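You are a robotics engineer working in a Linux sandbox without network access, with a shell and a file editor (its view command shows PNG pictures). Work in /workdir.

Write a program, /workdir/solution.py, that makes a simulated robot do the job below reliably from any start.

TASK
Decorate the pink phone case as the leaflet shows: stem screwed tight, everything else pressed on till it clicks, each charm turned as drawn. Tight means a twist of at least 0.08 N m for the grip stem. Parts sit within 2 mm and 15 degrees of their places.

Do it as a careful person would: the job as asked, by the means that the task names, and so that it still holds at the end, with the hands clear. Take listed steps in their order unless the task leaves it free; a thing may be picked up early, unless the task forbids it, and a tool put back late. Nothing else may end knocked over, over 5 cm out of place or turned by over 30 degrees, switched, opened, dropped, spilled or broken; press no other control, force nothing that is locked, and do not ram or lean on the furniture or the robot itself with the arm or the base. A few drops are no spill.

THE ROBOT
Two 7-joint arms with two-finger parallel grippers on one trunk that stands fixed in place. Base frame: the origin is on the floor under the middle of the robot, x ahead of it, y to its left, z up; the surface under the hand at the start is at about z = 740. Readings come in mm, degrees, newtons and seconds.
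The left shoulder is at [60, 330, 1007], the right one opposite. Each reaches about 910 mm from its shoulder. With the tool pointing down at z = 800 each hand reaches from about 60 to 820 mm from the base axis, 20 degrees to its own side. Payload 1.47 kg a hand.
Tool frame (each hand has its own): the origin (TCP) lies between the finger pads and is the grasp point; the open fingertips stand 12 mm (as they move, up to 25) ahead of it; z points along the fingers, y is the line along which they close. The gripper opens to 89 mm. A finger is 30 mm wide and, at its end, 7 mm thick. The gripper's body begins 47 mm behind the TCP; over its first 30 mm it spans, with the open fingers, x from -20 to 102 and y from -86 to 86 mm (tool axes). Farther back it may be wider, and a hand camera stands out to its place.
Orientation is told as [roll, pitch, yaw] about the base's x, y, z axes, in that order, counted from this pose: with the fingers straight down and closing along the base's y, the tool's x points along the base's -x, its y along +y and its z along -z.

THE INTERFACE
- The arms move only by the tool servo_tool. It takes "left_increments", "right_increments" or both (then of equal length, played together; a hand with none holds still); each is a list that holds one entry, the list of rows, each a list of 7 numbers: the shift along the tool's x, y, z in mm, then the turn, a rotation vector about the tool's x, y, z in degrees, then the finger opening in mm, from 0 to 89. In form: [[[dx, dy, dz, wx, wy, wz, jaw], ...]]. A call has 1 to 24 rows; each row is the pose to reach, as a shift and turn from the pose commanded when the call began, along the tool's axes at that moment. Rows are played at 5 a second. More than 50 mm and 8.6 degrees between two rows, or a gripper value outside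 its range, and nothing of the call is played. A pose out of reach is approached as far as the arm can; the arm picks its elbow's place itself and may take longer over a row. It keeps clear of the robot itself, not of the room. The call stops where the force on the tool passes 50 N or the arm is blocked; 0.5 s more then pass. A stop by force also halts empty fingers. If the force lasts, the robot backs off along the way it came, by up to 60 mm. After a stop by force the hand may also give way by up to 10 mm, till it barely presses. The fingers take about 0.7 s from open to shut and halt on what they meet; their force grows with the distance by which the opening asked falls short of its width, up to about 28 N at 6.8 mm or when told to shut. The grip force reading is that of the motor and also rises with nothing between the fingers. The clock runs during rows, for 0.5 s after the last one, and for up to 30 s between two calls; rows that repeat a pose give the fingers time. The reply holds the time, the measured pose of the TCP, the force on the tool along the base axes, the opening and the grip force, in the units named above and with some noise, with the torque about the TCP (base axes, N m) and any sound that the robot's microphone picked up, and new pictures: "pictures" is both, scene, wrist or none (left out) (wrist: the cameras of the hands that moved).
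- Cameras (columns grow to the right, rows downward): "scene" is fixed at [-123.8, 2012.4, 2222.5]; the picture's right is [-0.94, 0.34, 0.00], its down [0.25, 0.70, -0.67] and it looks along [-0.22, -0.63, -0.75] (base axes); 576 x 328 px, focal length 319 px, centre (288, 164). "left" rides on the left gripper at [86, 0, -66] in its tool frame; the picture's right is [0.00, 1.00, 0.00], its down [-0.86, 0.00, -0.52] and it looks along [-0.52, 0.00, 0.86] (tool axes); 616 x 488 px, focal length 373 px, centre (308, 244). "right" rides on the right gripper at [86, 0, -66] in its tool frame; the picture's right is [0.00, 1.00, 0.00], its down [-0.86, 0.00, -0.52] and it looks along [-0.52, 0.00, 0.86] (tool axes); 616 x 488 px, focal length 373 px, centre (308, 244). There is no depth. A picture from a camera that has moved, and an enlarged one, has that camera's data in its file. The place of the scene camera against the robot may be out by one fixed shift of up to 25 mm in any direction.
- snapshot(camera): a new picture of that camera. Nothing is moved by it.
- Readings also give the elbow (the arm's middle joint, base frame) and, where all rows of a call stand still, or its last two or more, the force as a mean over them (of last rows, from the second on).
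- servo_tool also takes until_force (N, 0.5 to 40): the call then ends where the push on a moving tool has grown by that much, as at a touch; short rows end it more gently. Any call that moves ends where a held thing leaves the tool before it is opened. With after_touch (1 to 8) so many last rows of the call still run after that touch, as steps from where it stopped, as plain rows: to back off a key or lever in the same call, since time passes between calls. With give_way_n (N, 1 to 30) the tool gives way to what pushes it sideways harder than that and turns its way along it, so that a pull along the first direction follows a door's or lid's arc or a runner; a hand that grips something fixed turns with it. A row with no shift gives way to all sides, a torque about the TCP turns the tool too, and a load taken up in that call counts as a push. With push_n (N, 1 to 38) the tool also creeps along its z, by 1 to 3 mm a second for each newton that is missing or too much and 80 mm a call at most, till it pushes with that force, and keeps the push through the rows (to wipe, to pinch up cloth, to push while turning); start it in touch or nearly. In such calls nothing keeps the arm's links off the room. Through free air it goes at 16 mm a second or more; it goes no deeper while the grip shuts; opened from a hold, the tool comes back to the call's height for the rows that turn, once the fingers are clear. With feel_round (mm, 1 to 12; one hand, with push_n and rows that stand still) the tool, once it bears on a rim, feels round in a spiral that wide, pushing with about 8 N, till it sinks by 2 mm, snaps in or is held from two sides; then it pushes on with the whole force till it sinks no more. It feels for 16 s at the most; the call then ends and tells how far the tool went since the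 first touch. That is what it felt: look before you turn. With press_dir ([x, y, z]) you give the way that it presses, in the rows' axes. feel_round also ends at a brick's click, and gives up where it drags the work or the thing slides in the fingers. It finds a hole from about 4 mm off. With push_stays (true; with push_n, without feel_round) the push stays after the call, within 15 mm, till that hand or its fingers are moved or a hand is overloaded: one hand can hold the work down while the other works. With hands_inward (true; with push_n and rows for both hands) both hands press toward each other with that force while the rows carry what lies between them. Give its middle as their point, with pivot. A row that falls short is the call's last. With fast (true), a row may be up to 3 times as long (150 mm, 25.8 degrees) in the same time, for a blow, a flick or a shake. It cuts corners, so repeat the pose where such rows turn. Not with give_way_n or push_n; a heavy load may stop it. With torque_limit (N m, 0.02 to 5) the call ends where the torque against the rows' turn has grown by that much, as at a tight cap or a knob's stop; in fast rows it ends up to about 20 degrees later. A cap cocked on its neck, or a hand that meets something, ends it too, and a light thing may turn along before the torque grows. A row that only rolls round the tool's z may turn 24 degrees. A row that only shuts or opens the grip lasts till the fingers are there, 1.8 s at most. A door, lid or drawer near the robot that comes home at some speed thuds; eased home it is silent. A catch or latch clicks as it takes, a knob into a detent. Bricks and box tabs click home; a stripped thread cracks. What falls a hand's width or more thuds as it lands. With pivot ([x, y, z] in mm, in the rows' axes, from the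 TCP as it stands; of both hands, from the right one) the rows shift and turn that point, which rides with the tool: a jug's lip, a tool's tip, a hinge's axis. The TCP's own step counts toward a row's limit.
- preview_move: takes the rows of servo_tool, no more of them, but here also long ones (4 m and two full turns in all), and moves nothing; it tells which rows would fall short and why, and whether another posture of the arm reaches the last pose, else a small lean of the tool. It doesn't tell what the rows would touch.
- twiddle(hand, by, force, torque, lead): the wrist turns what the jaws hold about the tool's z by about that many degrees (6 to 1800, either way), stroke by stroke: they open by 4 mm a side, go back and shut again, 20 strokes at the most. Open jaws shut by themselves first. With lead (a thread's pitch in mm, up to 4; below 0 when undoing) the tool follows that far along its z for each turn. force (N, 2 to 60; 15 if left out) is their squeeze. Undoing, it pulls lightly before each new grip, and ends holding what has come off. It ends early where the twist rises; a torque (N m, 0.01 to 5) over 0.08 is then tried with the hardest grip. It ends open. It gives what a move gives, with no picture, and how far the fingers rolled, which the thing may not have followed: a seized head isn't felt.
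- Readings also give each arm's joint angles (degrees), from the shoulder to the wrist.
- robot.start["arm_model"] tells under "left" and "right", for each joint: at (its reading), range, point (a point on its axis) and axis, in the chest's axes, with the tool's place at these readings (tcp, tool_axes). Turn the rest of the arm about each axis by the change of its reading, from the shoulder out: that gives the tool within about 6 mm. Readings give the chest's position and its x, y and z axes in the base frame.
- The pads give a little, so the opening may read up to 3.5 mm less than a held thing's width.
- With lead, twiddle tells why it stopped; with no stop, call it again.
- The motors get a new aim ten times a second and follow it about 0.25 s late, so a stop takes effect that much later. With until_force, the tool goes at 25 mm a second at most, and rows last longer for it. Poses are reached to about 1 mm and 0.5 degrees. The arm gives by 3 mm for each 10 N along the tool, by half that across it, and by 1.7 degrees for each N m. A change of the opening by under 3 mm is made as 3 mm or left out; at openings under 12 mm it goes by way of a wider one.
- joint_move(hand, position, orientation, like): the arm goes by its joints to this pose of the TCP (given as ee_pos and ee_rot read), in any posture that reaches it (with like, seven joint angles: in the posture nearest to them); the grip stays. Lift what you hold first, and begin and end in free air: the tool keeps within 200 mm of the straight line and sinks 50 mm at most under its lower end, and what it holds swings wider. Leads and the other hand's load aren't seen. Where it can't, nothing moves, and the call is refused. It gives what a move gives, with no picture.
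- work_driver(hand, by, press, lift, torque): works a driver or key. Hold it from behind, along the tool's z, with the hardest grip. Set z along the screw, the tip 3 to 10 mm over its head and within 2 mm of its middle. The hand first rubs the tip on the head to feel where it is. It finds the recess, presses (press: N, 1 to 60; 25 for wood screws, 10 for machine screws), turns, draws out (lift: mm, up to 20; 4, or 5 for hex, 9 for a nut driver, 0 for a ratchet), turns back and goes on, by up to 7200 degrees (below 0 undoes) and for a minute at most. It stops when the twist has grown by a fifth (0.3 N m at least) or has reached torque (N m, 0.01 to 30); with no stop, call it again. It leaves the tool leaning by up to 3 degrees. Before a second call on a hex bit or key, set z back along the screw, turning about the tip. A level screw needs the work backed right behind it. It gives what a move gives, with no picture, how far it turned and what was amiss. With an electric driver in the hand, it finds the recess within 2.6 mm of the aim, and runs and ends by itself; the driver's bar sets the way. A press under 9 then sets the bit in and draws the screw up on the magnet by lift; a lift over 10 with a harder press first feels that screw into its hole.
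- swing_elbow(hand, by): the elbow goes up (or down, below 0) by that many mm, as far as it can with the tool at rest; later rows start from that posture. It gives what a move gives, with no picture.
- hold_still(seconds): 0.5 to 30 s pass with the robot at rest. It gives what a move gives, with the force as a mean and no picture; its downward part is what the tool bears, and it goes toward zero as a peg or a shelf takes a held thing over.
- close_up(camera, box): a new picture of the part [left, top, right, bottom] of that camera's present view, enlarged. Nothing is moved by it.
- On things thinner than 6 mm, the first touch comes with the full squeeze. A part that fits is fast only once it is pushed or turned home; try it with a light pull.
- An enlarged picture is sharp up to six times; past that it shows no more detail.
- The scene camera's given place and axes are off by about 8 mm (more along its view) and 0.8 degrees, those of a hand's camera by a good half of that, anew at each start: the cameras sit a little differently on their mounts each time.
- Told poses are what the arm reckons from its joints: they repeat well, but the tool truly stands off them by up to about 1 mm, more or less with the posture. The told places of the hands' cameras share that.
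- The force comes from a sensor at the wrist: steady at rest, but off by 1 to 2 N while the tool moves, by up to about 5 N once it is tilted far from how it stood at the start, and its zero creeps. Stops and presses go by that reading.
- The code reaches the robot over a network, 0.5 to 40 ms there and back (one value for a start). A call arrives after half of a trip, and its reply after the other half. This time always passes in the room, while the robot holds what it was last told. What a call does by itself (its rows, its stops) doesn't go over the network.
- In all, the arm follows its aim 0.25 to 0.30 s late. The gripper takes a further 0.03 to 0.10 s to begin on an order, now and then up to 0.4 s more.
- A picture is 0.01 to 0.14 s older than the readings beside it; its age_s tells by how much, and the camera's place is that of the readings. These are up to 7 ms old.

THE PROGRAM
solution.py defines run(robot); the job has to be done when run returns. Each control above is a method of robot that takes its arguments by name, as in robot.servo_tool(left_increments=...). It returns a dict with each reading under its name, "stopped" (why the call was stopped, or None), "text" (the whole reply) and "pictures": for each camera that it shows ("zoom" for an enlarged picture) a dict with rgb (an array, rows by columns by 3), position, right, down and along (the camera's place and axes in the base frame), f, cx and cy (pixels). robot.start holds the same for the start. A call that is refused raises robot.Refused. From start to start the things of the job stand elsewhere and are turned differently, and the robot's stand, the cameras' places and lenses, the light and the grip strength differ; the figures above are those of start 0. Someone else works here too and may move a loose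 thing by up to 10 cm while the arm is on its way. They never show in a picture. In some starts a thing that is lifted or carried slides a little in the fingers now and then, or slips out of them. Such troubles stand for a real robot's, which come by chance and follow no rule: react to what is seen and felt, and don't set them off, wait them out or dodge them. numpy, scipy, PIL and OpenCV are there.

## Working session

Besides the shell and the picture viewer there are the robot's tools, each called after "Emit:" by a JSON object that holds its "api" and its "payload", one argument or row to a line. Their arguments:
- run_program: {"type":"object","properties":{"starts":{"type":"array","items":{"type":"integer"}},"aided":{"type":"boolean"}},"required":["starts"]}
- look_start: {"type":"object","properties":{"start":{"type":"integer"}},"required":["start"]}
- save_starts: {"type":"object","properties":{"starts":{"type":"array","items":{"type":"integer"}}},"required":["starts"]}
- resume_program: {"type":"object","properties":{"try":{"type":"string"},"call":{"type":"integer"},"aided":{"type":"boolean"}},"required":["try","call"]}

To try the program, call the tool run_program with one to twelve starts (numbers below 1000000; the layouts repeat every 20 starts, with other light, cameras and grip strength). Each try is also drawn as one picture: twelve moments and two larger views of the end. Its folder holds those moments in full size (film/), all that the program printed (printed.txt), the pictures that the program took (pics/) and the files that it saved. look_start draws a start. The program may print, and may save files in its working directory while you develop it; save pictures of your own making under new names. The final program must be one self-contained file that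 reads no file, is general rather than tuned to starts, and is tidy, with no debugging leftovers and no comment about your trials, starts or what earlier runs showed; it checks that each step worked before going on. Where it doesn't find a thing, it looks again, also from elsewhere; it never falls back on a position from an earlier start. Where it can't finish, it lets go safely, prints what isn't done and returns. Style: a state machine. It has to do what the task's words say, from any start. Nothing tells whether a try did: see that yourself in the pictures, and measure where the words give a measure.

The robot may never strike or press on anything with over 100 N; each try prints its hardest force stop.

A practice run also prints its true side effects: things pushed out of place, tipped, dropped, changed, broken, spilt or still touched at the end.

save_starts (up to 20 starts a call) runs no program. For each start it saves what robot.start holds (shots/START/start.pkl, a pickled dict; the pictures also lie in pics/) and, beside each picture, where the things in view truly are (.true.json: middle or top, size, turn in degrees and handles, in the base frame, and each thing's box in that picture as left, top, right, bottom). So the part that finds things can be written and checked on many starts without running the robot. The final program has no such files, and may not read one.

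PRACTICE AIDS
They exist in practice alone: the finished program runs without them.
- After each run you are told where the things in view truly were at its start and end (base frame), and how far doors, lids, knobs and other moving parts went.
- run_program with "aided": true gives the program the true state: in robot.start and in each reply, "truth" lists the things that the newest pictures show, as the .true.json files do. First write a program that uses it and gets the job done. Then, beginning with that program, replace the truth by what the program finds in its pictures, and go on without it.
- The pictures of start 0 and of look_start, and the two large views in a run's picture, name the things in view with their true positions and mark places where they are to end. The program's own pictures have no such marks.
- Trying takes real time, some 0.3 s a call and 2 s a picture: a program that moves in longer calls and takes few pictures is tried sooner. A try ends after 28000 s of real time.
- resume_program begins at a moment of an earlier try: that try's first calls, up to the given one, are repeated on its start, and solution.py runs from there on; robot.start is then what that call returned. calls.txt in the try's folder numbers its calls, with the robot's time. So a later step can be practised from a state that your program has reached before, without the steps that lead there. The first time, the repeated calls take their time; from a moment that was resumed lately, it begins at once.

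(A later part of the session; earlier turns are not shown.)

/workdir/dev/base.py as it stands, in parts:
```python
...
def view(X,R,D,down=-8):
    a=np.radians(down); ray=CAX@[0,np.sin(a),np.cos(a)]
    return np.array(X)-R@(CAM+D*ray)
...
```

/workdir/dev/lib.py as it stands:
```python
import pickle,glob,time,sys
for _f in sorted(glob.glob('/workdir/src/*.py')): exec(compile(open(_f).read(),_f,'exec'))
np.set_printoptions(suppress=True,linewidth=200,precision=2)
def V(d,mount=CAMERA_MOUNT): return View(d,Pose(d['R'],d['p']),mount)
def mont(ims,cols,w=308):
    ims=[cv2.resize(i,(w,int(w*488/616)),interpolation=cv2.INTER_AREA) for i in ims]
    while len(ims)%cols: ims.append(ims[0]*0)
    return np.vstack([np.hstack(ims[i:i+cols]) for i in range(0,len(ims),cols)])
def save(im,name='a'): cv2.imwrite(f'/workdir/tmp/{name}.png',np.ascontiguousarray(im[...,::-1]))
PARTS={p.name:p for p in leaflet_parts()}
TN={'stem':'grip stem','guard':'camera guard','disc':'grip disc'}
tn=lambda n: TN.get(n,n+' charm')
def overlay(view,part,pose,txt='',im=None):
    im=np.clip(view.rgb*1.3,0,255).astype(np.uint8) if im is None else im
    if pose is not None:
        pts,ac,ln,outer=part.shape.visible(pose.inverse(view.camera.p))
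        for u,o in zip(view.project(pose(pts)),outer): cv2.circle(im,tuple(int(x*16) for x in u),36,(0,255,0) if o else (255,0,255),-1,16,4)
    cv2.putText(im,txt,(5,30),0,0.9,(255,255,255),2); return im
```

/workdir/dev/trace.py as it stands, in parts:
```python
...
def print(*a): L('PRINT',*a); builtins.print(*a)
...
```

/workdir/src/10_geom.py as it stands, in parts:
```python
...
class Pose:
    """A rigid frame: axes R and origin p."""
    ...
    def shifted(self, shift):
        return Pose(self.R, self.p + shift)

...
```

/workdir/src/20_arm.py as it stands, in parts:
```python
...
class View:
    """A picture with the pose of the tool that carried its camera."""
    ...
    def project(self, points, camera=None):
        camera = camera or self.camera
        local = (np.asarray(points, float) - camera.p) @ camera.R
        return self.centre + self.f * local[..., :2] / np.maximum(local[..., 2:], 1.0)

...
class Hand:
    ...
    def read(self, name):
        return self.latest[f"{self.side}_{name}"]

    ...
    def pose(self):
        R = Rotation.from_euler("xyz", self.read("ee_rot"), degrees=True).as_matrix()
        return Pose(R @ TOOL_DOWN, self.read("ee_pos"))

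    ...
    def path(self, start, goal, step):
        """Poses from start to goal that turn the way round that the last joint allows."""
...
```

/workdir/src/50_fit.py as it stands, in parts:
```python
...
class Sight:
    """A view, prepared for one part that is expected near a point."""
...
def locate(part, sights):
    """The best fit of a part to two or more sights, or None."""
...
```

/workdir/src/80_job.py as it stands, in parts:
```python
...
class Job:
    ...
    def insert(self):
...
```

View /workdir/tmp/a.png

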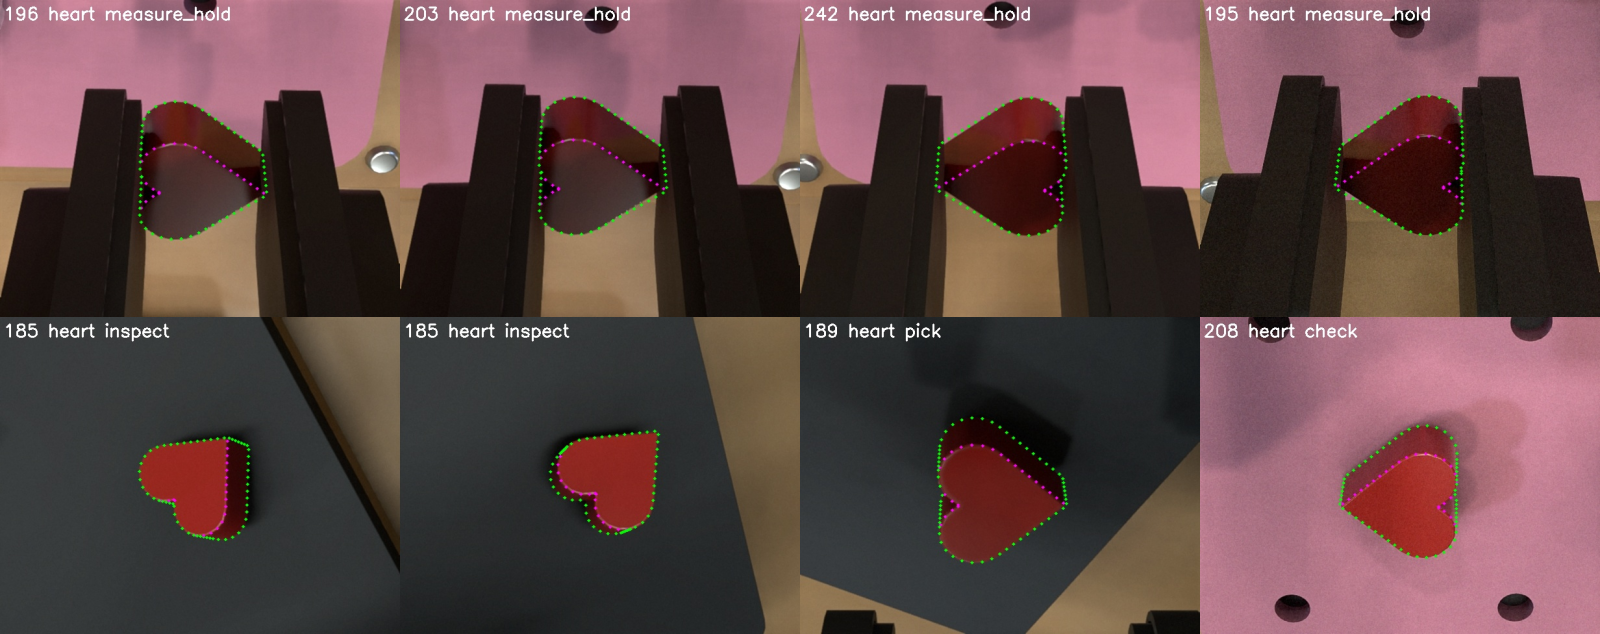

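```bash
cd /workdir && for s in 1 2 3 9; do awk '/== pick heart/{f=1} /== find square/{f=0} f' runs/022_start$s/trace.txt | grep -E "fit (measure|check)|case" | cut -c8-150; echo; done; python - <<'EOF'
import sys; sys.path.insert(0,'dev')
from lib import *
ims=[]
for f in sorted(glob.glob('runs/015_*/data.pkl')):
    D=pickle.load(open(f,'rb'))
    for k,v in D.items():
        if 'heart' in k and not k.startswith(('hover','shut','hand')):
            for d in v:
                t=d['truth']; t=t.get('heart charm') if isinstance(t,dict) else None
                print(f,k,t and t['tilt'])
EOF
```

```text
 fit measure_hold [ 521.78 -130.98  751.44] tilt 1.5 yaw -50.0 score 39 out 0.75 amiss 0.02 err [-0.2 -0.9 -0.6] T0
 case [538.06  69.97 768.69] moved [-0.94  0.49  0.  ] yaw -90.24
 fit measure_hold [486.42  70.8  805.84] tilt 0.3 yaw -90.1 score 38 out 0.79 amiss 0.02 err [-0.5 -0.2 -1.2] T0
 case [538.35  70.28 768.69] moved [0.29 0.28 0.  ] yaw -90.21
 fit measure_hold [485.83  70.88 798.68] tilt 1.1 yaw -89.2 score 34 out 0.75 amiss 0.02 err [-0.1 -0.2 -0.4] T0
 case [538.27  69.02 768.69] moved [-0.08 -1.6   0.  ] yaw -89.83
 fit check [485.97  68.86 768.76] tilt 2.3 yaw -89.3 score 53 out 0.88 amiss 0.01 err [-0.  -0.1 -0.3] T0

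 fit measure_hold [ 472.23 -130.22  752.15] tilt 1.2 yaw -3.1 score 29 out 0.79 amiss 0.03 err [ 0.2 -0.2  0.1] T0
 case [488.47  70.79 769.18] moved [-0.66  1.23  0.  ] yaw -90.06
 fit measure_hold [435.47  71.89 804.65] tilt 0.5 yaw -90.4 score 19 out 0.80 amiss 0.05 err [-0.5 -0.1 -0.4] T0
 case [488.37  70.56 769.18] moved [-0.11 -0.24  0.  ] yaw -90.06
 fit measure_hold [436.51  70.39 799.17] tilt 0.4 yaw -91.3 score 26 out 0.80 amiss 0.01 err [-0.4 -0.6  0.1] T0
 case [488.71  70.03 769.18] moved [ 0.35 -0.58  0.  ] yaw -90.01
 fit check [436.39  70.05 769.21] tilt 2.3 yaw -90.8 score 52 out 0.88 amiss 0.01 err [0.4 0.1 0.2] T0

 fit measure_hold [422.83 -79.97 752.08] tilt 0.3 yaw -49.0 score 34 out 0.79 amiss 0.02 err [-0.1  0.1  0. ] T1
 case [438.2  121.08 769.26] moved [-0.4   0.82  0.  ] yaw -89.83
 fit measure_hold [385.68 120.22 805.48] tilt 1.0 yaw -90.9 score 5 out 0.80 amiss 0.15 err [-0.3  0.2  0.4] T1
 case [438.22 121.04 769.26] moved [0.02 0.04 0.  ] yaw -89.92
 fit measure_hold [386.08 120.09 799.15] tilt 1.0 yaw -90.9 score 21 out 0.79 amiss 0.03 err [0.1 0.1 0.1] T1
 fit measure_hold [385.32 118.98 770.3 ] tilt 1.2 yaw -87.7 score 22 out 0.81 amiss 0.02 err [ 0.4 -0.  -0.7] T1
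 case [438.2  119.4  769.26] moved [-0.02 -1.69  0.  ] yaw -89.87
 fit measure_hold [386.43 121.18 805.9 ] tilt 0.3 yaw -90.0 score 36 out 0.78 amiss 0.02 err [-0.5  0.2 -0.2] T1
 case [438.72 119.18 769.26] moved [ 0.52 -0.12  0.  ] yaw -89.98
 fit measure_hold [386.3  119.65 799.76] tilt 1.5 yaw -90.2 score 34 out 0.82 amiss 0.03 err [0.4 0.6 0.7] T1
 case [438.61 119.82 769.26] moved [-0.11  0.49  0.  ] yaw -89.82
 fit check [386.35 119.63 769.29] tilt 2.3 yaw -89.1 score 52 out 0.88 amiss 0.01 err [0.3 0.6 0.2] T0

 fit measure_hold [ 572.15 -229.96  751.39] tilt 0.4 yaw -49.9 score 45 out 0.89 amiss 0.03 err [-0.8  0.1 -0.7] T0
 case [588.26 -29.12 768.84] moved [-0.02  1.08  0.  ] yaw -89.63
 fit measure_hold [536.22 -29.42 805.89] tilt 0.0 yaw -89.2 score 10 out 0.85 amiss 0.08 err [ 0.3  0.6 -1.2] T0
 case [588.4  -29.34 768.84] moved [ 0.14 -0.14  0.  ] yaw -89.72
 fit measure_hold [536.78 -30.3  798.83] tilt 0.9 yaw -90.2 score 20 out 0.87 amiss 0.05 err [-0.2 -0.3 -0.2] T0
 case [588.26 -29.74 768.84] moved [-0.14 -0.38  0.  ] yaw -89.74
 fit check [535.95 -29.94 768.79] tilt 2.4 yaw -90.7 score 43 out 0.87 amiss 0.01 err [-0.1  0.1 -0.3] T0

runs/015_start26/data.pkl heart charm 39
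runs/015_start26/data.pkl heart charm 39
runs/015_start30/data.pkl heart charm 24
runs/015_start30/data.pkl heart charm 24
runs/015_start33/data.pkl heart charm 180
runs/015_start33/data.pkl heart charm 180
runs/015_start34/data.pkl heart charm 35
runs/015_start34/data.pkl heart charm 35
runs/015_start37/data.pkl heart charm 44
runs/015_start37/data.pkl heart charm 44
runs/015_start7/data.pkl heart charm 180
runs/015_start7/data.pkl heart charm 180
```

```bash
cd /workdir && sed -n 1,30p tmp/t4.py | cut -c1-220; cat > tmp/t10.py <<'EOF'
import sys; sys.path.insert(0,'dev')
from lib import *
cal=pickle.load(open('tmp/cal.pkl','rb')); print(type(cal), list(cal)[:3], list(cal.values())[0])
EOF
python tmp/t10.py
```

```text
exec(open('dev/lib.py').read())
CAL=pickle.load(open('tmp/cal.pkl','rb'))
ims=[];RES=[]
for f in sorted(glob.glob('runs/%s*/data.pkl'%sys.argv[1])):
  D=pickle.load(open(f,'rb'))
  for n,part in PARTS.items():
    ds=D.get(tn(n),[])
    if len(ds)<2 or tn(n) not in ds[0]['truth']: continue
    t=ds[0]['truth'][tn(n)]; c=CAL[f,ds[0]['side']]; t0=time.time()
    S=[Sight(View(d,Pose(d['R'],d['p']),Pose(c[0],c[1]),c[4]),part,np.array(t['centre'])) for d in ds]
    F=locate(part,S)
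    if F is None: print(f[5:17],n,'NONE'); ims+=[overlay(s.view,part,None,n) for s in S]; continue
    e=min((F.pose(spin(k*360/(part.symmetry or 1))@part.shape.middle)-t['centre'] for k in range(part.symmetry or 1)),key=np.linalg.norm); dy=wrap(heading(F.pose.R[:,0])-t['yaw'],360/part.symmetry) if part.symmetry else 
    bad=not F.good or abs(F.pose.tilt-t['tilt'])>4 or np.abs(e).max()>2.5 or (abs(dy)>3 and t['tilt']<10)
    RES.append([*e,dy if t['tilt']<10 else 0,F.pose.tilt-t['tilt'],F.outline,F.amiss,time.time()-t0])
    if bad or len(sys.argv)>2:
        print(f[5:17],n,e,'yaw %.1f tilt %.1f/%d score %.0f out %.2f amiss %.2f'%(dy,F.pose.tilt,t['tilt'],F.score,F.outline,F.amiss),F.slack[0])
        ims+=[overlay(s.view,part,F.pose.shifted(k),n+f[14:17]) for s,k in zip(S,F.slack)]
RES=np.array(RES); print(len(RES),'median',np.median(RES,0),'\nmad',np.median(abs(RES-np.median(RES,0)),0)*1.48)
if ims: save(mont(ims[:36],6,310))
<class 'dict'> [('runs/014_start18/data.pkl', 'left'), ('runs/014_start18/data.pkl', 'right'), ('runs/014_start19/data.pkl', 'left')] (array([[-0.01, -0.86, -0.51],
       [ 1.  , -0.01, -0.  ],
       [-0.01, -0.51,  0.86]]), array([ 89.06,   0.84, -77.46]), array([[-0.,  1.,  0.],
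       [-1., -0.,  0.],
       [ 0.,  0.,  1.]]), array([639.07, -30.36, 769.35]), array([1.28, 1.23, 1.3 ]))
```

```bash
cd /workdir && cat > tmp/t10.py <<'EOF'
exec(open('dev/lib.py').read())
CAL=pickle.load(open('tmp/cal.pkl','rb')); ims=[]
for s in (33,7):
    f=f'runs/015_start{s}/data.pkl'; D=pickle.load(open(f,'rb')); n='heart'; part=PARTS[n]
    ds=D[tn(n)]; t=ds[0]['truth'][tn(n)]; c=CAL[f,ds[0]['side']]
    S=[Sight(View(d,Pose(d['R'],d['p']),Pose(c[0],c[1]),c[4]),part,np.array(t['centre'])) for d in ds]
    F=locate(part,S)
    for q,k in zip(S,F.slack):
        im=overlay(q.view,part,F.pose.shifted(k)); u=q.view.project(F.pose.p).astype(int)
        ims.append(cv2.resize(im[max(u[1]-130,0):u[1]+130,max(u[0]-164,0):u[0]+164],(616,488)))
save(mont(ims,2,616))
EOF
python tmp/t10.py
```

```text
(no output)
```

View /workdir/tmp/a.png

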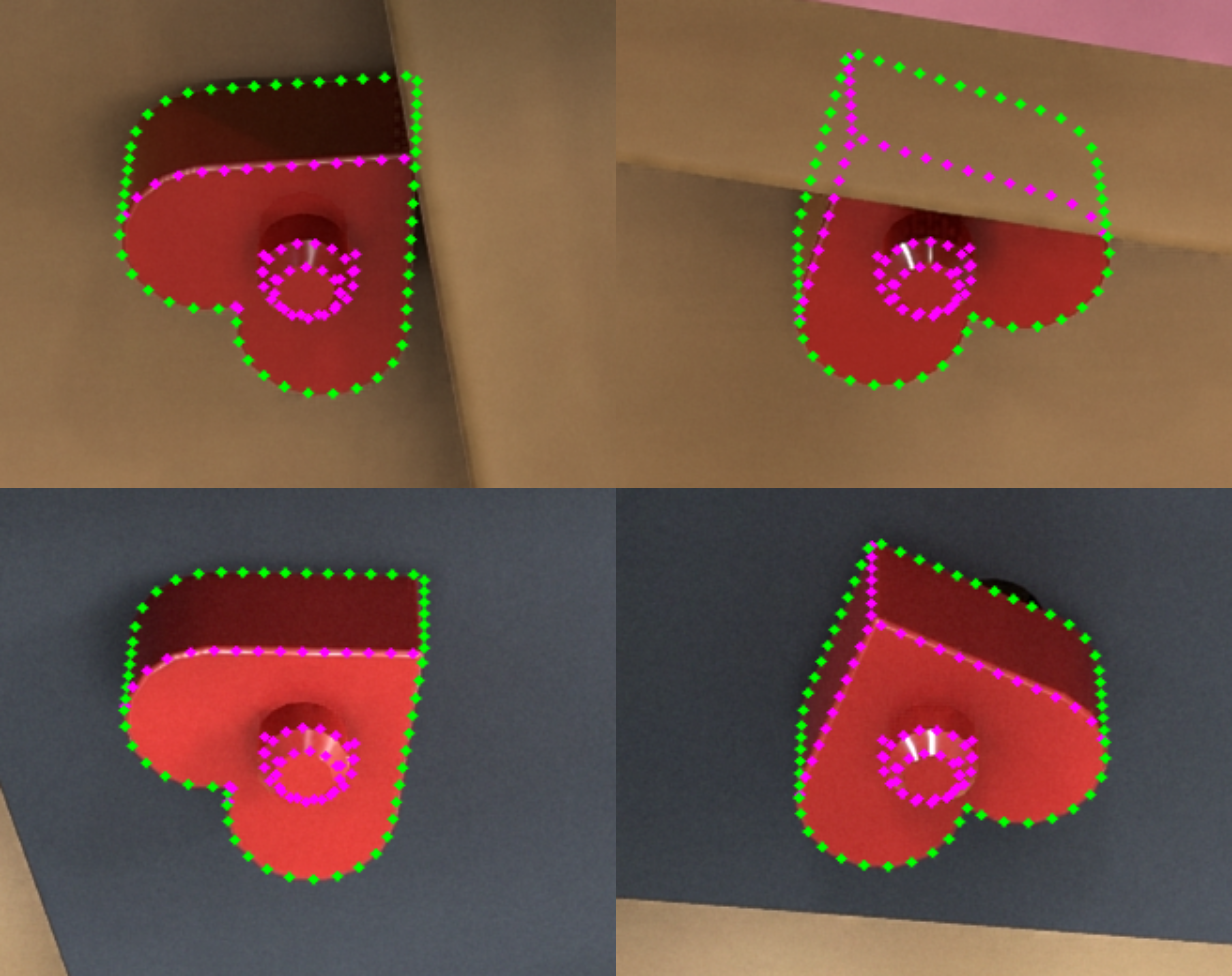

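```bash
cd /workdir && wc -l src/*.py && cat src/00_head.py src/10_geom.py src/20_arm.py
```

```text
    9 src/00_head.py
   75 src/10_geom.py
  204 src/20_arm.py
  104 src/30_case.py
  123 src/40_parts.py
  199 src/50_fit.py
  152 src/60_bench.py
  108 src/70_plan.py
  400 src/80_job.py
 1374 total
import math
import re

import cv2
import numpy as np
from scipy.optimize import least_squares
from scipy.spatial.transform import Rotation


# ---------------------------------------------------------------- geometry

UP = np.array([0.0, 0.0, 1.0])
TOOL_DOWN = np.diag([-1.0, 1.0, -1.0])


def unit(v):
    v = np.asarray(v, float)
    return v / np.maximum(np.linalg.norm(v, axis=-1, keepdims=True), 1e-9)


def turn(vector):
    """The rotation by a rotation vector in degrees."""
    return cv2.Rodrigues(np.radians(np.asarray(vector, float)))[0]


def turn_of(R):
    return Rotation.from_matrix(R).as_rotvec(degrees=True)


def spin(angle):
    c, s = math.cos(math.radians(angle)), math.sin(math.radians(angle))
    return np.array([[c, -s, 0.0], [s, c, 0.0], [0.0, 0.0, 1.0]])


def angle_between(a, b):
    return math.degrees(math.acos(min(1.0, max(-1.0, float(unit(a) @ unit(b))))))


def swing(a, b):
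    """The shortest rotation that takes direction a to direction b."""
    axis = np.cross(a, b)
    if np.linalg.norm(axis) < 1e-7:
        axis = np.cross(a, [1.0, 0.0, 0.0] if abs(unit(a)[0]) < 0.9 else [0.0, 1.0, 0.0])
    return turn(unit(axis) * angle_between(a, b))


def heading(v):
    return math.degrees(math.atan2(v[1], v[0]))


def wrap(angle, period=360.0):
    return (angle + period / 2) % period - period / 2


def tool_axes(yaw, lean=0.0):
    """Fingers down, turned by yaw; a positive lean raises the camera's side."""
    return spin(yaw) @ TOOL_DOWN @ turn([0, lean, 0])


class Pose:
    """A rigid frame: axes R and origin p."""

    def __init__(self, R, p):
        self.R, self.p = np.array(R, float), np.array(p, float)

    def __matmul__(self, other):
        return Pose(self.R @ other.R, self.R @ other.p + self.p)

    def __call__(self, points):
        return np.asarray(points, float) @ self.R.T + self.p

    @property
    def inverse(self):
        return Pose(self.R.T, -self.R.T @ self.p)

    @property
    def tilt(self):
        return angle_between(self.R[:, 2], UP)

    def shifted(self, shift):
        return Pose(self.R, self.p + shift)

    def raised(self, height):
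        return Pose(self.R, self.p + height * UP)
# ---------------------------------------------------------------- hands and cameras

CAMERA_MOUNT = Pose(np.array([[0, 1, 0], [-0.85622, 0, -0.51661], [-0.51661, 0, 0.85622]]).T, [86.4, 0, -66.1])
WIDE_OPEN = 89.0
WRIST = 246.8
ARM_LENGTH = 647.0


def fingertip(gap):
    """How far the fingertips stand ahead of the TCP at this opening."""
    return float(np.interp(gap, [0, 12, 20, 30, 40, 60, 89], [24.2, 25.1, 25.2, 24.7, 23.9, 21.0, 12.2]))


class Trouble(Exception):
    """A step did not work out; the state machine decides what comes next."""


class View:
    """A picture with the pose of the tool that carried its camera."""

    def __init__(self, picture, tool, mount, gains=(1.0, 1.0, 1.0)):
        self.rgb = np.ascontiguousarray(picture["rgb"])
        self.gains = np.array(gains, np.float32)
        self.f = float(picture["f"])
        self.centre = np.array([picture["cx"] - 0.5, picture["cy"] - 0.5])
        self.size = np.array(self.rgb.shape[1::-1])
        self.tool = tool
        self.camera = tool @ mount

    def project(self, points, camera=None):
        camera = camera or self.camera
        local = (np.asarray(points, float) - camera.p) @ camera.R
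        return self.centre + self.f * local[..., :2] / np.maximum(local[..., 2:], 1.0)

    def rays(self, pixels):
        flat = (np.asarray(pixels, float) - self.centre) / self.f
        return np.concatenate([flat, np.ones(flat.shape[:-1] + (1,))], -1) @ self.camera.R.T

    def on_level(self, pixels, z):
        rays = self.rays(pixels)
        return self.camera.p + rays * (z - self.camera.p[2]) / np.minimum(rays[..., 2:], -0.02)

    def scale(self, point):
        """Pixels per mm at this point."""
        return self.f / max((np.asarray(point) - self.camera.p) @ self.camera.R[:, 2], 1.0)

    def shows(self, pixels, margin=0):
        return np.all((pixels >= margin) & (pixels <= self.size - 1 - margin), axis=-1)

    def colours(self, blur):
        """The picture, white-balanced and smoothed, from 0 to about 1."""
        return cv2.GaussianBlur(self.rgb * self.gains / 255, (0, 0), blur)

    def sample(self, image, points):
        """The image's values at a grid of points in the room."""
        pixels = self.project(points).astype(np.float32)
        return cv2.remap(image, pixels[..., 0], pixels[..., 1], cv2.INTER_LINEAR, borderMode=cv2.BORDER_REPLICATE)


class Hand:
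    """One arm with its gripper and camera."""

    def __init__(self, robot, side, latest, sounds):
        self.robot, self.side, self.latest, self.sounds = robot, side, latest, sounds
        self.sign = 1 if side == "left" else -1
        self.shoulder = np.array(robot.start["chest position"]) + robot.start["arm_model"][side]["point"][0]
        self.lens = robot.start["pictures"][side]
        self.mount, self.gains, self.case = CAMERA_MOUNT, np.ones(3), None
        self.jaw, self.command, self.weight = WIDE_OPEN, self.pose, 1

    def read(self, name):
        return self.latest[f"{self.side}_{name}"]

    def note(self, reply):
        self.latest.update({"stopped": None, **reply})
        self.sounds.update(re.findall(r"\w+", " ".join(re.findall(r"heard:(.*)", reply["text"]))))
        return reply

    @property
    def pose(self):
        R = Rotation.from_euler("xyz", self.read("ee_rot"), degrees=True).as_matrix()
        return Pose(R @ TOOL_DOWN, self.read("ee_pos"))

    @property
    def force(self):
        return np.array(self.read("contact_force"))

    @property
    def gap(self):
        return float(self.read("finger_gap"))

    def stretch(self, pose):
        """Distance from shoulder to wrist, and how far the last joint is wound (0 to 360)."""
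        along = pose.R[:, 2]
        arm = pose.p - WRIST * along - self.shoulder
        outward = unit(arm - (arm @ along) * along)
        return np.linalg.norm(arm - 76 * outward), heading([-outward @ pose.R[:, 0], outward @ pose.R[:, 1]]) * -1 % 360

    def reaches(self, pose):
        stretch, winding = self.stretch(pose)
        return 200 < stretch < ARM_LENGTH - 5 and 22 < winding < 338

    def play(self, rows, **options):
        """Plays rows of (shift, turn, opening) and returns the reply."""
        rows = [[float(x) for x in (*shift, *vector, jaw)] for shift, vector, jaw in rows]
        return self.note(self.robot.servo_tool(**{f"{self.side}_increments": [rows]}, pictures="none", **options))

    def track(self, afresh=False):
        """Draws the estimate of the commanded pose toward the reading, which scatters round it."""
        miss = self.pose.p - self.command.p
        self.weight = 1 if afresh or np.linalg.norm(miss) > 2.5 else min(self.weight + 1, 4)
        self.command = Pose(turn(turn_of(self.pose.R @ self.command.R.T) / self.weight) @ self.command.R,
                            self.command.p + miss / self.weight)

    def path(self, start, goal, step):
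        """Poses from start to goal that turn the way round that the last joint allows."""
        leans, yaws = [], []
        for pose in (start, goal):
            lean = swing(-UP, pose.R[:, 2])
            about = heading(pose.p - self.shoulder) + self.stretch(pose)[1]
            leans.append(turn_of(lean))
            yaws.append(about + wrap(heading(-(lean.T @ pose.R)[:, 0]) - about))
        angle = math.hypot(yaws[1] - yaws[0], np.linalg.norm(leans[1] - leans[0]))
        count = max(1, math.ceil(np.linalg.norm(goal.p - start.p) / step), math.ceil(angle / 7.5))
        return [Pose(turn(leans[0] + s * (leans[1] - leans[0])) @ tool_axes(yaws[0] + s * (yaws[1] - yaws[0])),
                     start.p + s * (goal.p - start.p)) for s in np.arange(1, count + 1) / count]

    def follow(self, poses, **options):
        """Goes through the poses. Returns why it was stopped, or None."""
        for first in range(0, len(poses), 23):
            leg, back = poses[first:first + 23], self.command.inverse
            rows = [(back(pose.p), turn_of(back.R @ pose.R), self.jaw) for pose in leg]
            reply = self.play(rows + rows[-1:], **options)
            stopped = reply["stopped"] or ("out of reach" in reply["text"] and "the arm fell short")
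            if stopped and "row's line" in stopped:
                way = unit(leg[-1].p - self.command.p)
                self.command = Pose(self.command.R, self.command.p + way * (way @ (self.pose.p - self.command.p)))
            else:
                self.command = leg[-1]
                if stopped or np.linalg.norm(self.force) < 4:
                    self.track(afresh=bool(stopped))
            if stopped:
                return stopped
        return None

    def move(self, goal, step=40.0, **options):
        return self.follow(self.path(self.command, goal, step), **options)

    def settle(self, goal, within=0.55):
        """Takes out what is left of the way to the goal."""
        for _ in range(3):
            if np.linalg.norm(self.pose.p - goal.p) < within or self.move(goal):
                break

    def relax(self):
        """Makes the tool's present pose the commanded one, which ends any push."""
        self.note(self.robot.joint_move(hand=self.side, position=self.read("ee_pos"), orientation=self.read("ee_rot"),
                                        like=self.read("joint angles")))
        self.track(afresh=True)

    def touch(self, goal):
        """Goes slowly to the goal. Tells whether it met something on the way."""
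        return "row's line" in (self.move(goal, 1.2, until_force=3) or "")

    def press(self, force):
        """Presses straight down; the aim leans toward the shoulder, as the arm gives outward under load."""
        way = 0.5 * unit((self.shoulder - self.pose.p) * [1, 1, 0]) - UP
        if not self.move(self.command.shifted(min(force + 3, 30) * way), 1.47, until_force=force):
            self.relax()

    def push(self, force, turns=(0,) * 4, **options):
        """Keeps up a downward push while the tool turns by these angles about its z."""
        down = self.command.R.T @ -UP
        self.play([((0, 0, 0), (0, 0, angle), self.jaw) for angle in turns], push_n=force, press_dir=down.tolist(), **options)
        self.relax()

    def raise_elbow(self):
        """Keeps the elbow from swinging out into the room."""
        sideways = unit(np.cross(UP, self.pose([0, 0, -WRIST]) - self.shoulder))
        if abs(sideways @ (self.read("elbow") - self.shoulder)) > 65:
            self.note(self.robot.swing_elbow(hand=self.side, by=200))
            self.track()

    def set_jaw(self, jaw):
        self.jaw = jaw
        return self.play([((0, 0, 0), (0, 0, 0), jaw)] * 3)

    def look(self):
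        picture = self.note(self.robot.snapshot(camera=self.side))["pictures"][self.side]
        return View(picture, self.pose, self.mount, self.gains)

    def look_at(self, point, radius):
        """An enlarged picture of what lies within the radius of the point."""
        whole = View(self.lens, self.pose, self.mount)
        half = np.minimum(max(radius * whole.scale(point), 41) * whole.size / whole.size[1], whole.size / 2)
        centre = np.clip(whole.project(point), half, whole.size - half)
        box = [int(round(x)) for x in (*(centre - half), *(centre + half))]
        picture = self.note(self.robot.close_up(camera=self.side, box=box))["pictures"]["zoom"]
        return View(picture, self.pose, self.mount, self.gains)

    def viewpoint(self, point, R, distance, below=-6.0, right=0.0):
        """The tool pose with axes R whose camera sees the point so many degrees below and right of its axis."""
        ray = self.mount.R @ unit([math.tan(math.radians(right)), math.tan(math.radians(below)), 1])
        return Pose(R, point - R @ (self.mount.p + distance * ray))
```

```bash
cd /workdir && cat src/30_case.py src/40_parts.py
```

```text
# ---------------------------------------------------------------- the case

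TABLE_HEIGHT = 740.0
CASE_ABOVE_TABLE = 29.0
CASE_SIZE = np.array([81.0, 169.0])
CASE_PINK = np.array([200.0, 124.0, 148.0])
WINDOW = np.array([-19.4, 46.4, 0.0])
HOLES = {"star": (21, 65), "round": (21, 33), "stem": (0, -5), "triangle": (-25, -34),
         "square": (25, -34), "heart": (0, -52), "diamond": (-25, -70), "hexagon": (25, -70)}


def pink_pixels(view):
    red, green, blue = np.moveaxis(cv2.GaussianBlur(view.rgb, (0, 0), 0.8) + 1.0, -1, 0)
    return (red > 1.22 * green) & (red < 2.0 * green) & (blue > 0.93 * green) & (red > 1.08 * blue) & (red > 45)


def outlines(mask):
    contours = cv2.findContours(mask.astype(np.uint8), cv2.RETR_EXTERNAL, cv2.CHAIN_APPROX_NONE)[0]
    return sorted((contour[:, 0] for contour in contours), key=cv2.contourArea, reverse=True)


def spot_case(view):
    """The rough pose of the case's face, if the whole of it is in view."""
    level = TABLE_HEIGHT + CASE_ABOVE_TABLE
    pink = pink_pixels(view)
    for outline in outlines(pink)[:4]:
        box = cv2.boxPoints(cv2.minAreaRect(view.on_level(outline, level)[:, :2].astype(np.float32)))
        short, long = sorted((box[1] - box[0], box[2] - box[1]), key=np.linalg.norm)
        if np.abs([np.linalg.norm(short), np.linalg.norm(long)] - CASE_SIZE - 4).max() > 14:
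            continue
        for yaw in (heading(long) - 90, heading(long) + 90):
            case = Pose(spin(yaw), [*box.mean(0), level])
            probes = view.project(case([WINDOW, -WINDOW * [1, 0.4, 1]])).round().astype(int)
            if view.shows(probes).all() and list(pink[probes[:, 1], probes[:, 0]]) == [False, True]:
                return case
    return None


def spot_hole(view, point, slack, diameter=6.0):
    """The pixel at the middle of the dark hole near this point of the case, or None."""
    scale = view.scale(point)
    reach = int((slack + diameter) * scale)
    corner = np.maximum(view.project(point).round().astype(int) - reach, 0)
    patch = view.rgb[corner[1]:corner[1] + 2 * reach, corner[0]:corner[0] + 2 * reach, 0].astype(np.float32)
    if min(patch.shape) < 8 or not view.shows(view.project(point)):
        return None
    width = int(1.6 * diameter * scale) | 1
    face = cv2.morphologyEx(cv2.GaussianBlur(patch, (0, 0), 0.3 * scale), cv2.MORPH_CLOSE, np.ones((width, width)))
    shade = patch / (face + 1)
    best = None
    for outline in outlines(cv2.GaussianBlur(shade, (0, 0), 0.15 * scale) < 0.66):
        if len(outline) < 10 or outline.min() == 0 or (outline.max(0) >= np.array(patch.shape[::-1]) - 1).any():
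            continue
        inside = cv2.fillConvexPoly(np.zeros(patch.shape, np.uint8), cv2.convexHull(outline), 1)
        rim = view.on_level(outline + corner, point[2])[:, :2]
        radii = np.linalg.norm(rim - rim.mean(0), axis=1) + 0.5 / scale
        if abs(2 * radii.mean() / diameter - 1) > 0.22 or radii.std() > 0.12 * radii.mean():
            continue
        dark = np.percentile(shade[inside > 0], 75)
        weight = np.clip((0.92 - shade) / max(0.92 - dark, 0.2), 0, 1) * cv2.dilate(inside, np.ones((5, 5)))
        rows, columns = np.indices(patch.shape)
        pixel = corner + np.array([(columns * weight).sum(), (rows * weight).sum()]) / weight.sum()
        miss = np.linalg.norm(view.on_level(pixel, point[2]) - point)
        if miss < slack and (best is None or miss < best[0]):
            best = miss, pixel


def spot_holes(view, case, slack, names=HOLES):
    """Pairs of a hole's place on the case and its pixel."""
    found = [(np.array([*HOLES[name], 0.0]), 8.6 if name == "stem" else 6.0) for name in names]
    found = [(place, spot_hole(view, case(place), slack, diameter)) for place, diameter in found]
    return [(place, pixel) for place, pixel in found if pixel is not None]


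def calibrate(sightings, case):
    """Fits the camera's mount and the case's pose to (view, holes) pairs; also gives the error in pixels."""
    def unpack(x):
        return CAMERA_MOUNT @ Pose(turn(x[:3]), x[3:6]), Pose(spin(x[6]) @ case.R, case.p + x[7:10])

    def errors(x):
        mount, fitted = unpack(x)
        rows = []
        for (view, holes), shift in zip(sightings, x[10:].reshape(-1, 3)):
            places, pixels = map(np.array, zip(*holes))
            rows.append(view.project(fitted(places) + shift, view.tool @ mount) - pixels)
        return np.concatenate(rows).ravel()

    def residuals(x):
        priors = [x[:3] / 0.7, x[3:6] / 6.0, [(case.p[2] + x[9] - TABLE_HEIGHT - CASE_ABOVE_TABLE) / 1.0], x[10:] / 0.2]
        return np.concatenate([errors(x) / 0.25, *priors])

    x = least_squares(residuals, np.zeros(10 + 3 * len(sightings)), loss="soft_l1", f_scale=2.0).x
    return *unpack(x), float(np.median(np.abs(errors(x))))


def white_balance(view, case):
    """The gains that bring the case's face to its nominal colour."""
    grid = np.mgrid[-30:31:4, -70:71:4, 0:1].reshape(3, -1).T
    pixels = view.project(case(grid)).round().astype(int)
    columns, rows = pixels[view.shows(pixels)].T
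    return CASE_PINK / np.median(view.rgb[rows, columns][pink_pixels(view)[rows, columns]], axis=0)


# ---------------------------------------------------------------- the parts

SOCKET_DEPTH = 4.5


def arc(radius, start, end, corners, centre=(0.0, 0.0)):
    angles = np.radians(np.linspace(start, end, corners))
    return centre + np.reshape(radius, (-1, 1)) * np.c_[np.cos(angles), np.sin(angles)]


def polygon(radius, corners=36, start=90.0, centre=(0.0, 0.0)):
    return arc(radius, start, start + 360 - 360 / corners, corners, centre)


def rounded_box(width, length, radius):
    centres = np.array([(1, 1), (-1, 1), (-1, -1), (1, -1)]) * [width / 2 - radius, length / 2 - radius]
    return np.vstack([arc(radius, 90 * k, 90 * k + 90, 6, centre) for k, centre in enumerate(centres)])


def heart_outline():
    lobe = arc(4.7, -39, 150, 12, (4.3, 3.8))
    return np.vstack([[(0, -8.3)], lobe, [(0, 5.7)], lobe[::-1] * [-1, 1]])


class Shape:
    """A body of upright prisms (outline, bottom, top), less its hollows."""

    CELL = 0.25

    def __init__(self, prisms, hollows=()):
        self.pieces = [np.array([(*point, z) for point in outline for z in levels]) for outline, *levels in prisms]
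        self.corners = np.vstack(self.pieces)
        self.low, high = self.corners.min(0) - 1, self.corners.max(0) + 1
        self.middle, self.radius = (self.low + high) / 2, np.linalg.norm(high - self.low - 2) / 2
        self.cells = np.zeros(np.ceil((high - self.low) / self.CELL).astype(int), bool)
        edges = []
        for solid, bodies in ((True, prisms), (False, hollows)):
            for outline, bottom, top in bodies:
                corners = np.round(((outline - self.low[:2]) / self.CELL - 0.5) * 16).astype(np.int32)
                section = cv2.fillPoly(np.zeros(self.cells.shape[:2], np.uint8), [corners[:, ::-1].copy()], 1, shift=4)
                first, last = (round((z - self.low[2]) / self.CELL) for z in (bottom, top))
                self.cells[section > 0, first:last] = solid
                edges += self.trace(outline if solid else outline[::-1], bottom, top)
        self.points, self.tangents, self.first, self.second, self.lengths = map(np.array, zip(*edges))
        self.sharp = (self.first * self.second).sum(1) < 0.85
        self.bulk = self.low + (np.argwhere(self.cells[1::3, 1::3, 1::3]) * 3 + 1.5) * self.CELL

    @staticmethod
    def trace(outline, bottom, top):
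        """Points along a prism's edges, each with its direction, its two faces' normals and its length."""
        def dots(a, b):
            count = max(1, round(np.linalg.norm(b - a) / 1.2))
            return [(a + (k + 0.5) / count * (b - a), unit(b - a), np.linalg.norm(b - a) / count) for k in range(count)]

        ring = np.c_[outline, np.zeros(len(outline))]
        normals = unit(np.cross(np.roll(ring, -1, 0) - ring, UP))
        edges = []
        for a, b, normal, before in zip(ring, np.roll(ring, -1, 0), normals, np.roll(normals, 1, 0)):
            for start, end, other in ((a + top * UP, b + top * UP, UP), (a + bottom * UP, b + bottom * UP, -UP),
                                      (a + bottom * UP, a + top * UP, before)):
                edges += [(point, tangent, normal, other, length) for point, tangent, length in dots(start, end)]
        return edges

    def contains(self, points):
        index = np.clip(((points - self.low) / self.CELL).astype(int), 0, np.array(self.cells.shape) - 1)
        return self.cells[index[..., 0], index[..., 1], index[..., 2]]

    def visible(self, eye):
        """The edge points seen from the eye: places, directions across them, lengths, and which are outer edges."""
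        rays = unit(eye - self.points)
        first, second = (self.first * rays).sum(1) > 0, (self.second * rays).sum(1) > 0
        keep = np.flatnonzero((first != second) | (first & self.sharp))
        rays, rim, bulge = rays[keep], (first != second)[keep], unit(self.first + self.second)[keep]
        across = unit(np.cross(self.tangents[keep], rays))
        across *= np.where((across * bulge).sum(1, keepdims=True) < 0, -1, 1)
        start = self.points[keep] + 0.45 * np.where(rim[:, None], across, bulge)
        march = rays[:, None] * np.arange(0, 22, 0.8)[:, None]
        seen = ~self.contains(start[:, None] + march).any(1)
        outer = rim & ~self.contains(start[:, None] - march).any(1)
        return self.points[keep][seen], across[seen], self.lengths[keep][seen], outer[seen]


class Part:
    """A thing to fit. Its origin is under the middle of its head; y points to the top of the leaflet's drawing."""

    def __init__(self, name, shape, seat, symmetry, grips, colour):
        self.name, self.shape, self.symmetry, self.grips, self.colour = name, shape, symmetry, grips, colour
        self.seat = np.array(seat, float)
        self.reach = -shape.corners[:, 2].min() or SOCKET_DEPTH
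        self.height = shape.corners[:, 2].max()
        self.waist = shape.pieces[0][:, 2].mean()
        self.span = np.linalg.norm(shape.corners[:, :2], axis=1).max()
        self.footprint = shape.cells.any(2).sum() * shape.CELL ** 2

    def twins(self, pose, step=10):
        """The poses in which the part looks the same as in this one."""
        return [Pose(pose.R @ spin(angle), pose.p) for angle in np.arange(0, 360, 360 / self.symmetry if self.symmetry else step)]


def charm(name, outline, symmetry, grips, colour):
    shape = Shape([(outline, 0.1, 7.9), (polygon(2.5, 16), -2.8, 0.1), (polygon(1.8, 12), -4, -2.8)])
    return Part(name, shape, (*HOLES[name], 0), symmetry, grips, colour)


def leaflet_parts():
    """The parts in the leaflet's order. Symmetry 0 is round; grips are the headings along which the fingers
    may close; a colour is its hue, how far that may stray, and its least saturation."""
    stem = Shape([(polygon(12.75), 0, 8), (polygon(7.0, 28), 8, 18), (polygon(4.0, 16), -3, 0), (polygon(3.2, 16), -4, -3)])
    rails = [(rounded_box(2.4, 44, 0.5) + (x, 0), -4, 0) for x in (-11.5, 11.5)]
    guard = Shape([(rounded_box(31, 61, 6), 0, 5), *rails], [(polygon(7.6, 28, centre=(0, y)), 0, 5) for y in (-17.9, 0, 17.9)])
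    disc = Shape([(polygon(17.0, 48), 0, 8), (polygon(15.5, 48), 8, 9.5)], [(polygon(7.25, 28), 0, SOCKET_DEPTH)])
    return [Part("stem", stem, (*HOLES["stem"], 0), 0, (0,), None),
            Part("guard", guard, WINDOW, 2, (0,), (43, 19, 0.45)),
            charm("round", polygon(8.45), 0, (0,), (21, 11, 0.68)),
            charm("star", polygon(np.tile([10.4, 5.2], 5), 10), 5, (90,), (45, 11, 0.72)),
            charm("heart", heart_outline(), 1, (90, 0), (0, 12, 0.54)),
            charm("square", polygon(10.5, 4, 45), 4, (0,), (128, 35, 0.22)),
            charm("triangle", polygon(10.9, 3), 3, (90,), (272, 24, 0.42)),
            charm("hexagon", polygon(9.2, 6, 0), 6, (90,), (185, 22, 0.32)),
            charm("diamond", polygon([10.5, 7.5, 10.5, 7.5], 4), 2, (35.5, -35.5), (224, 17, 0.45)),
            Part("disc", disc, (*HOLES["stem"], 13.5), 0, (0,), (268, 26, 0.24))]
```

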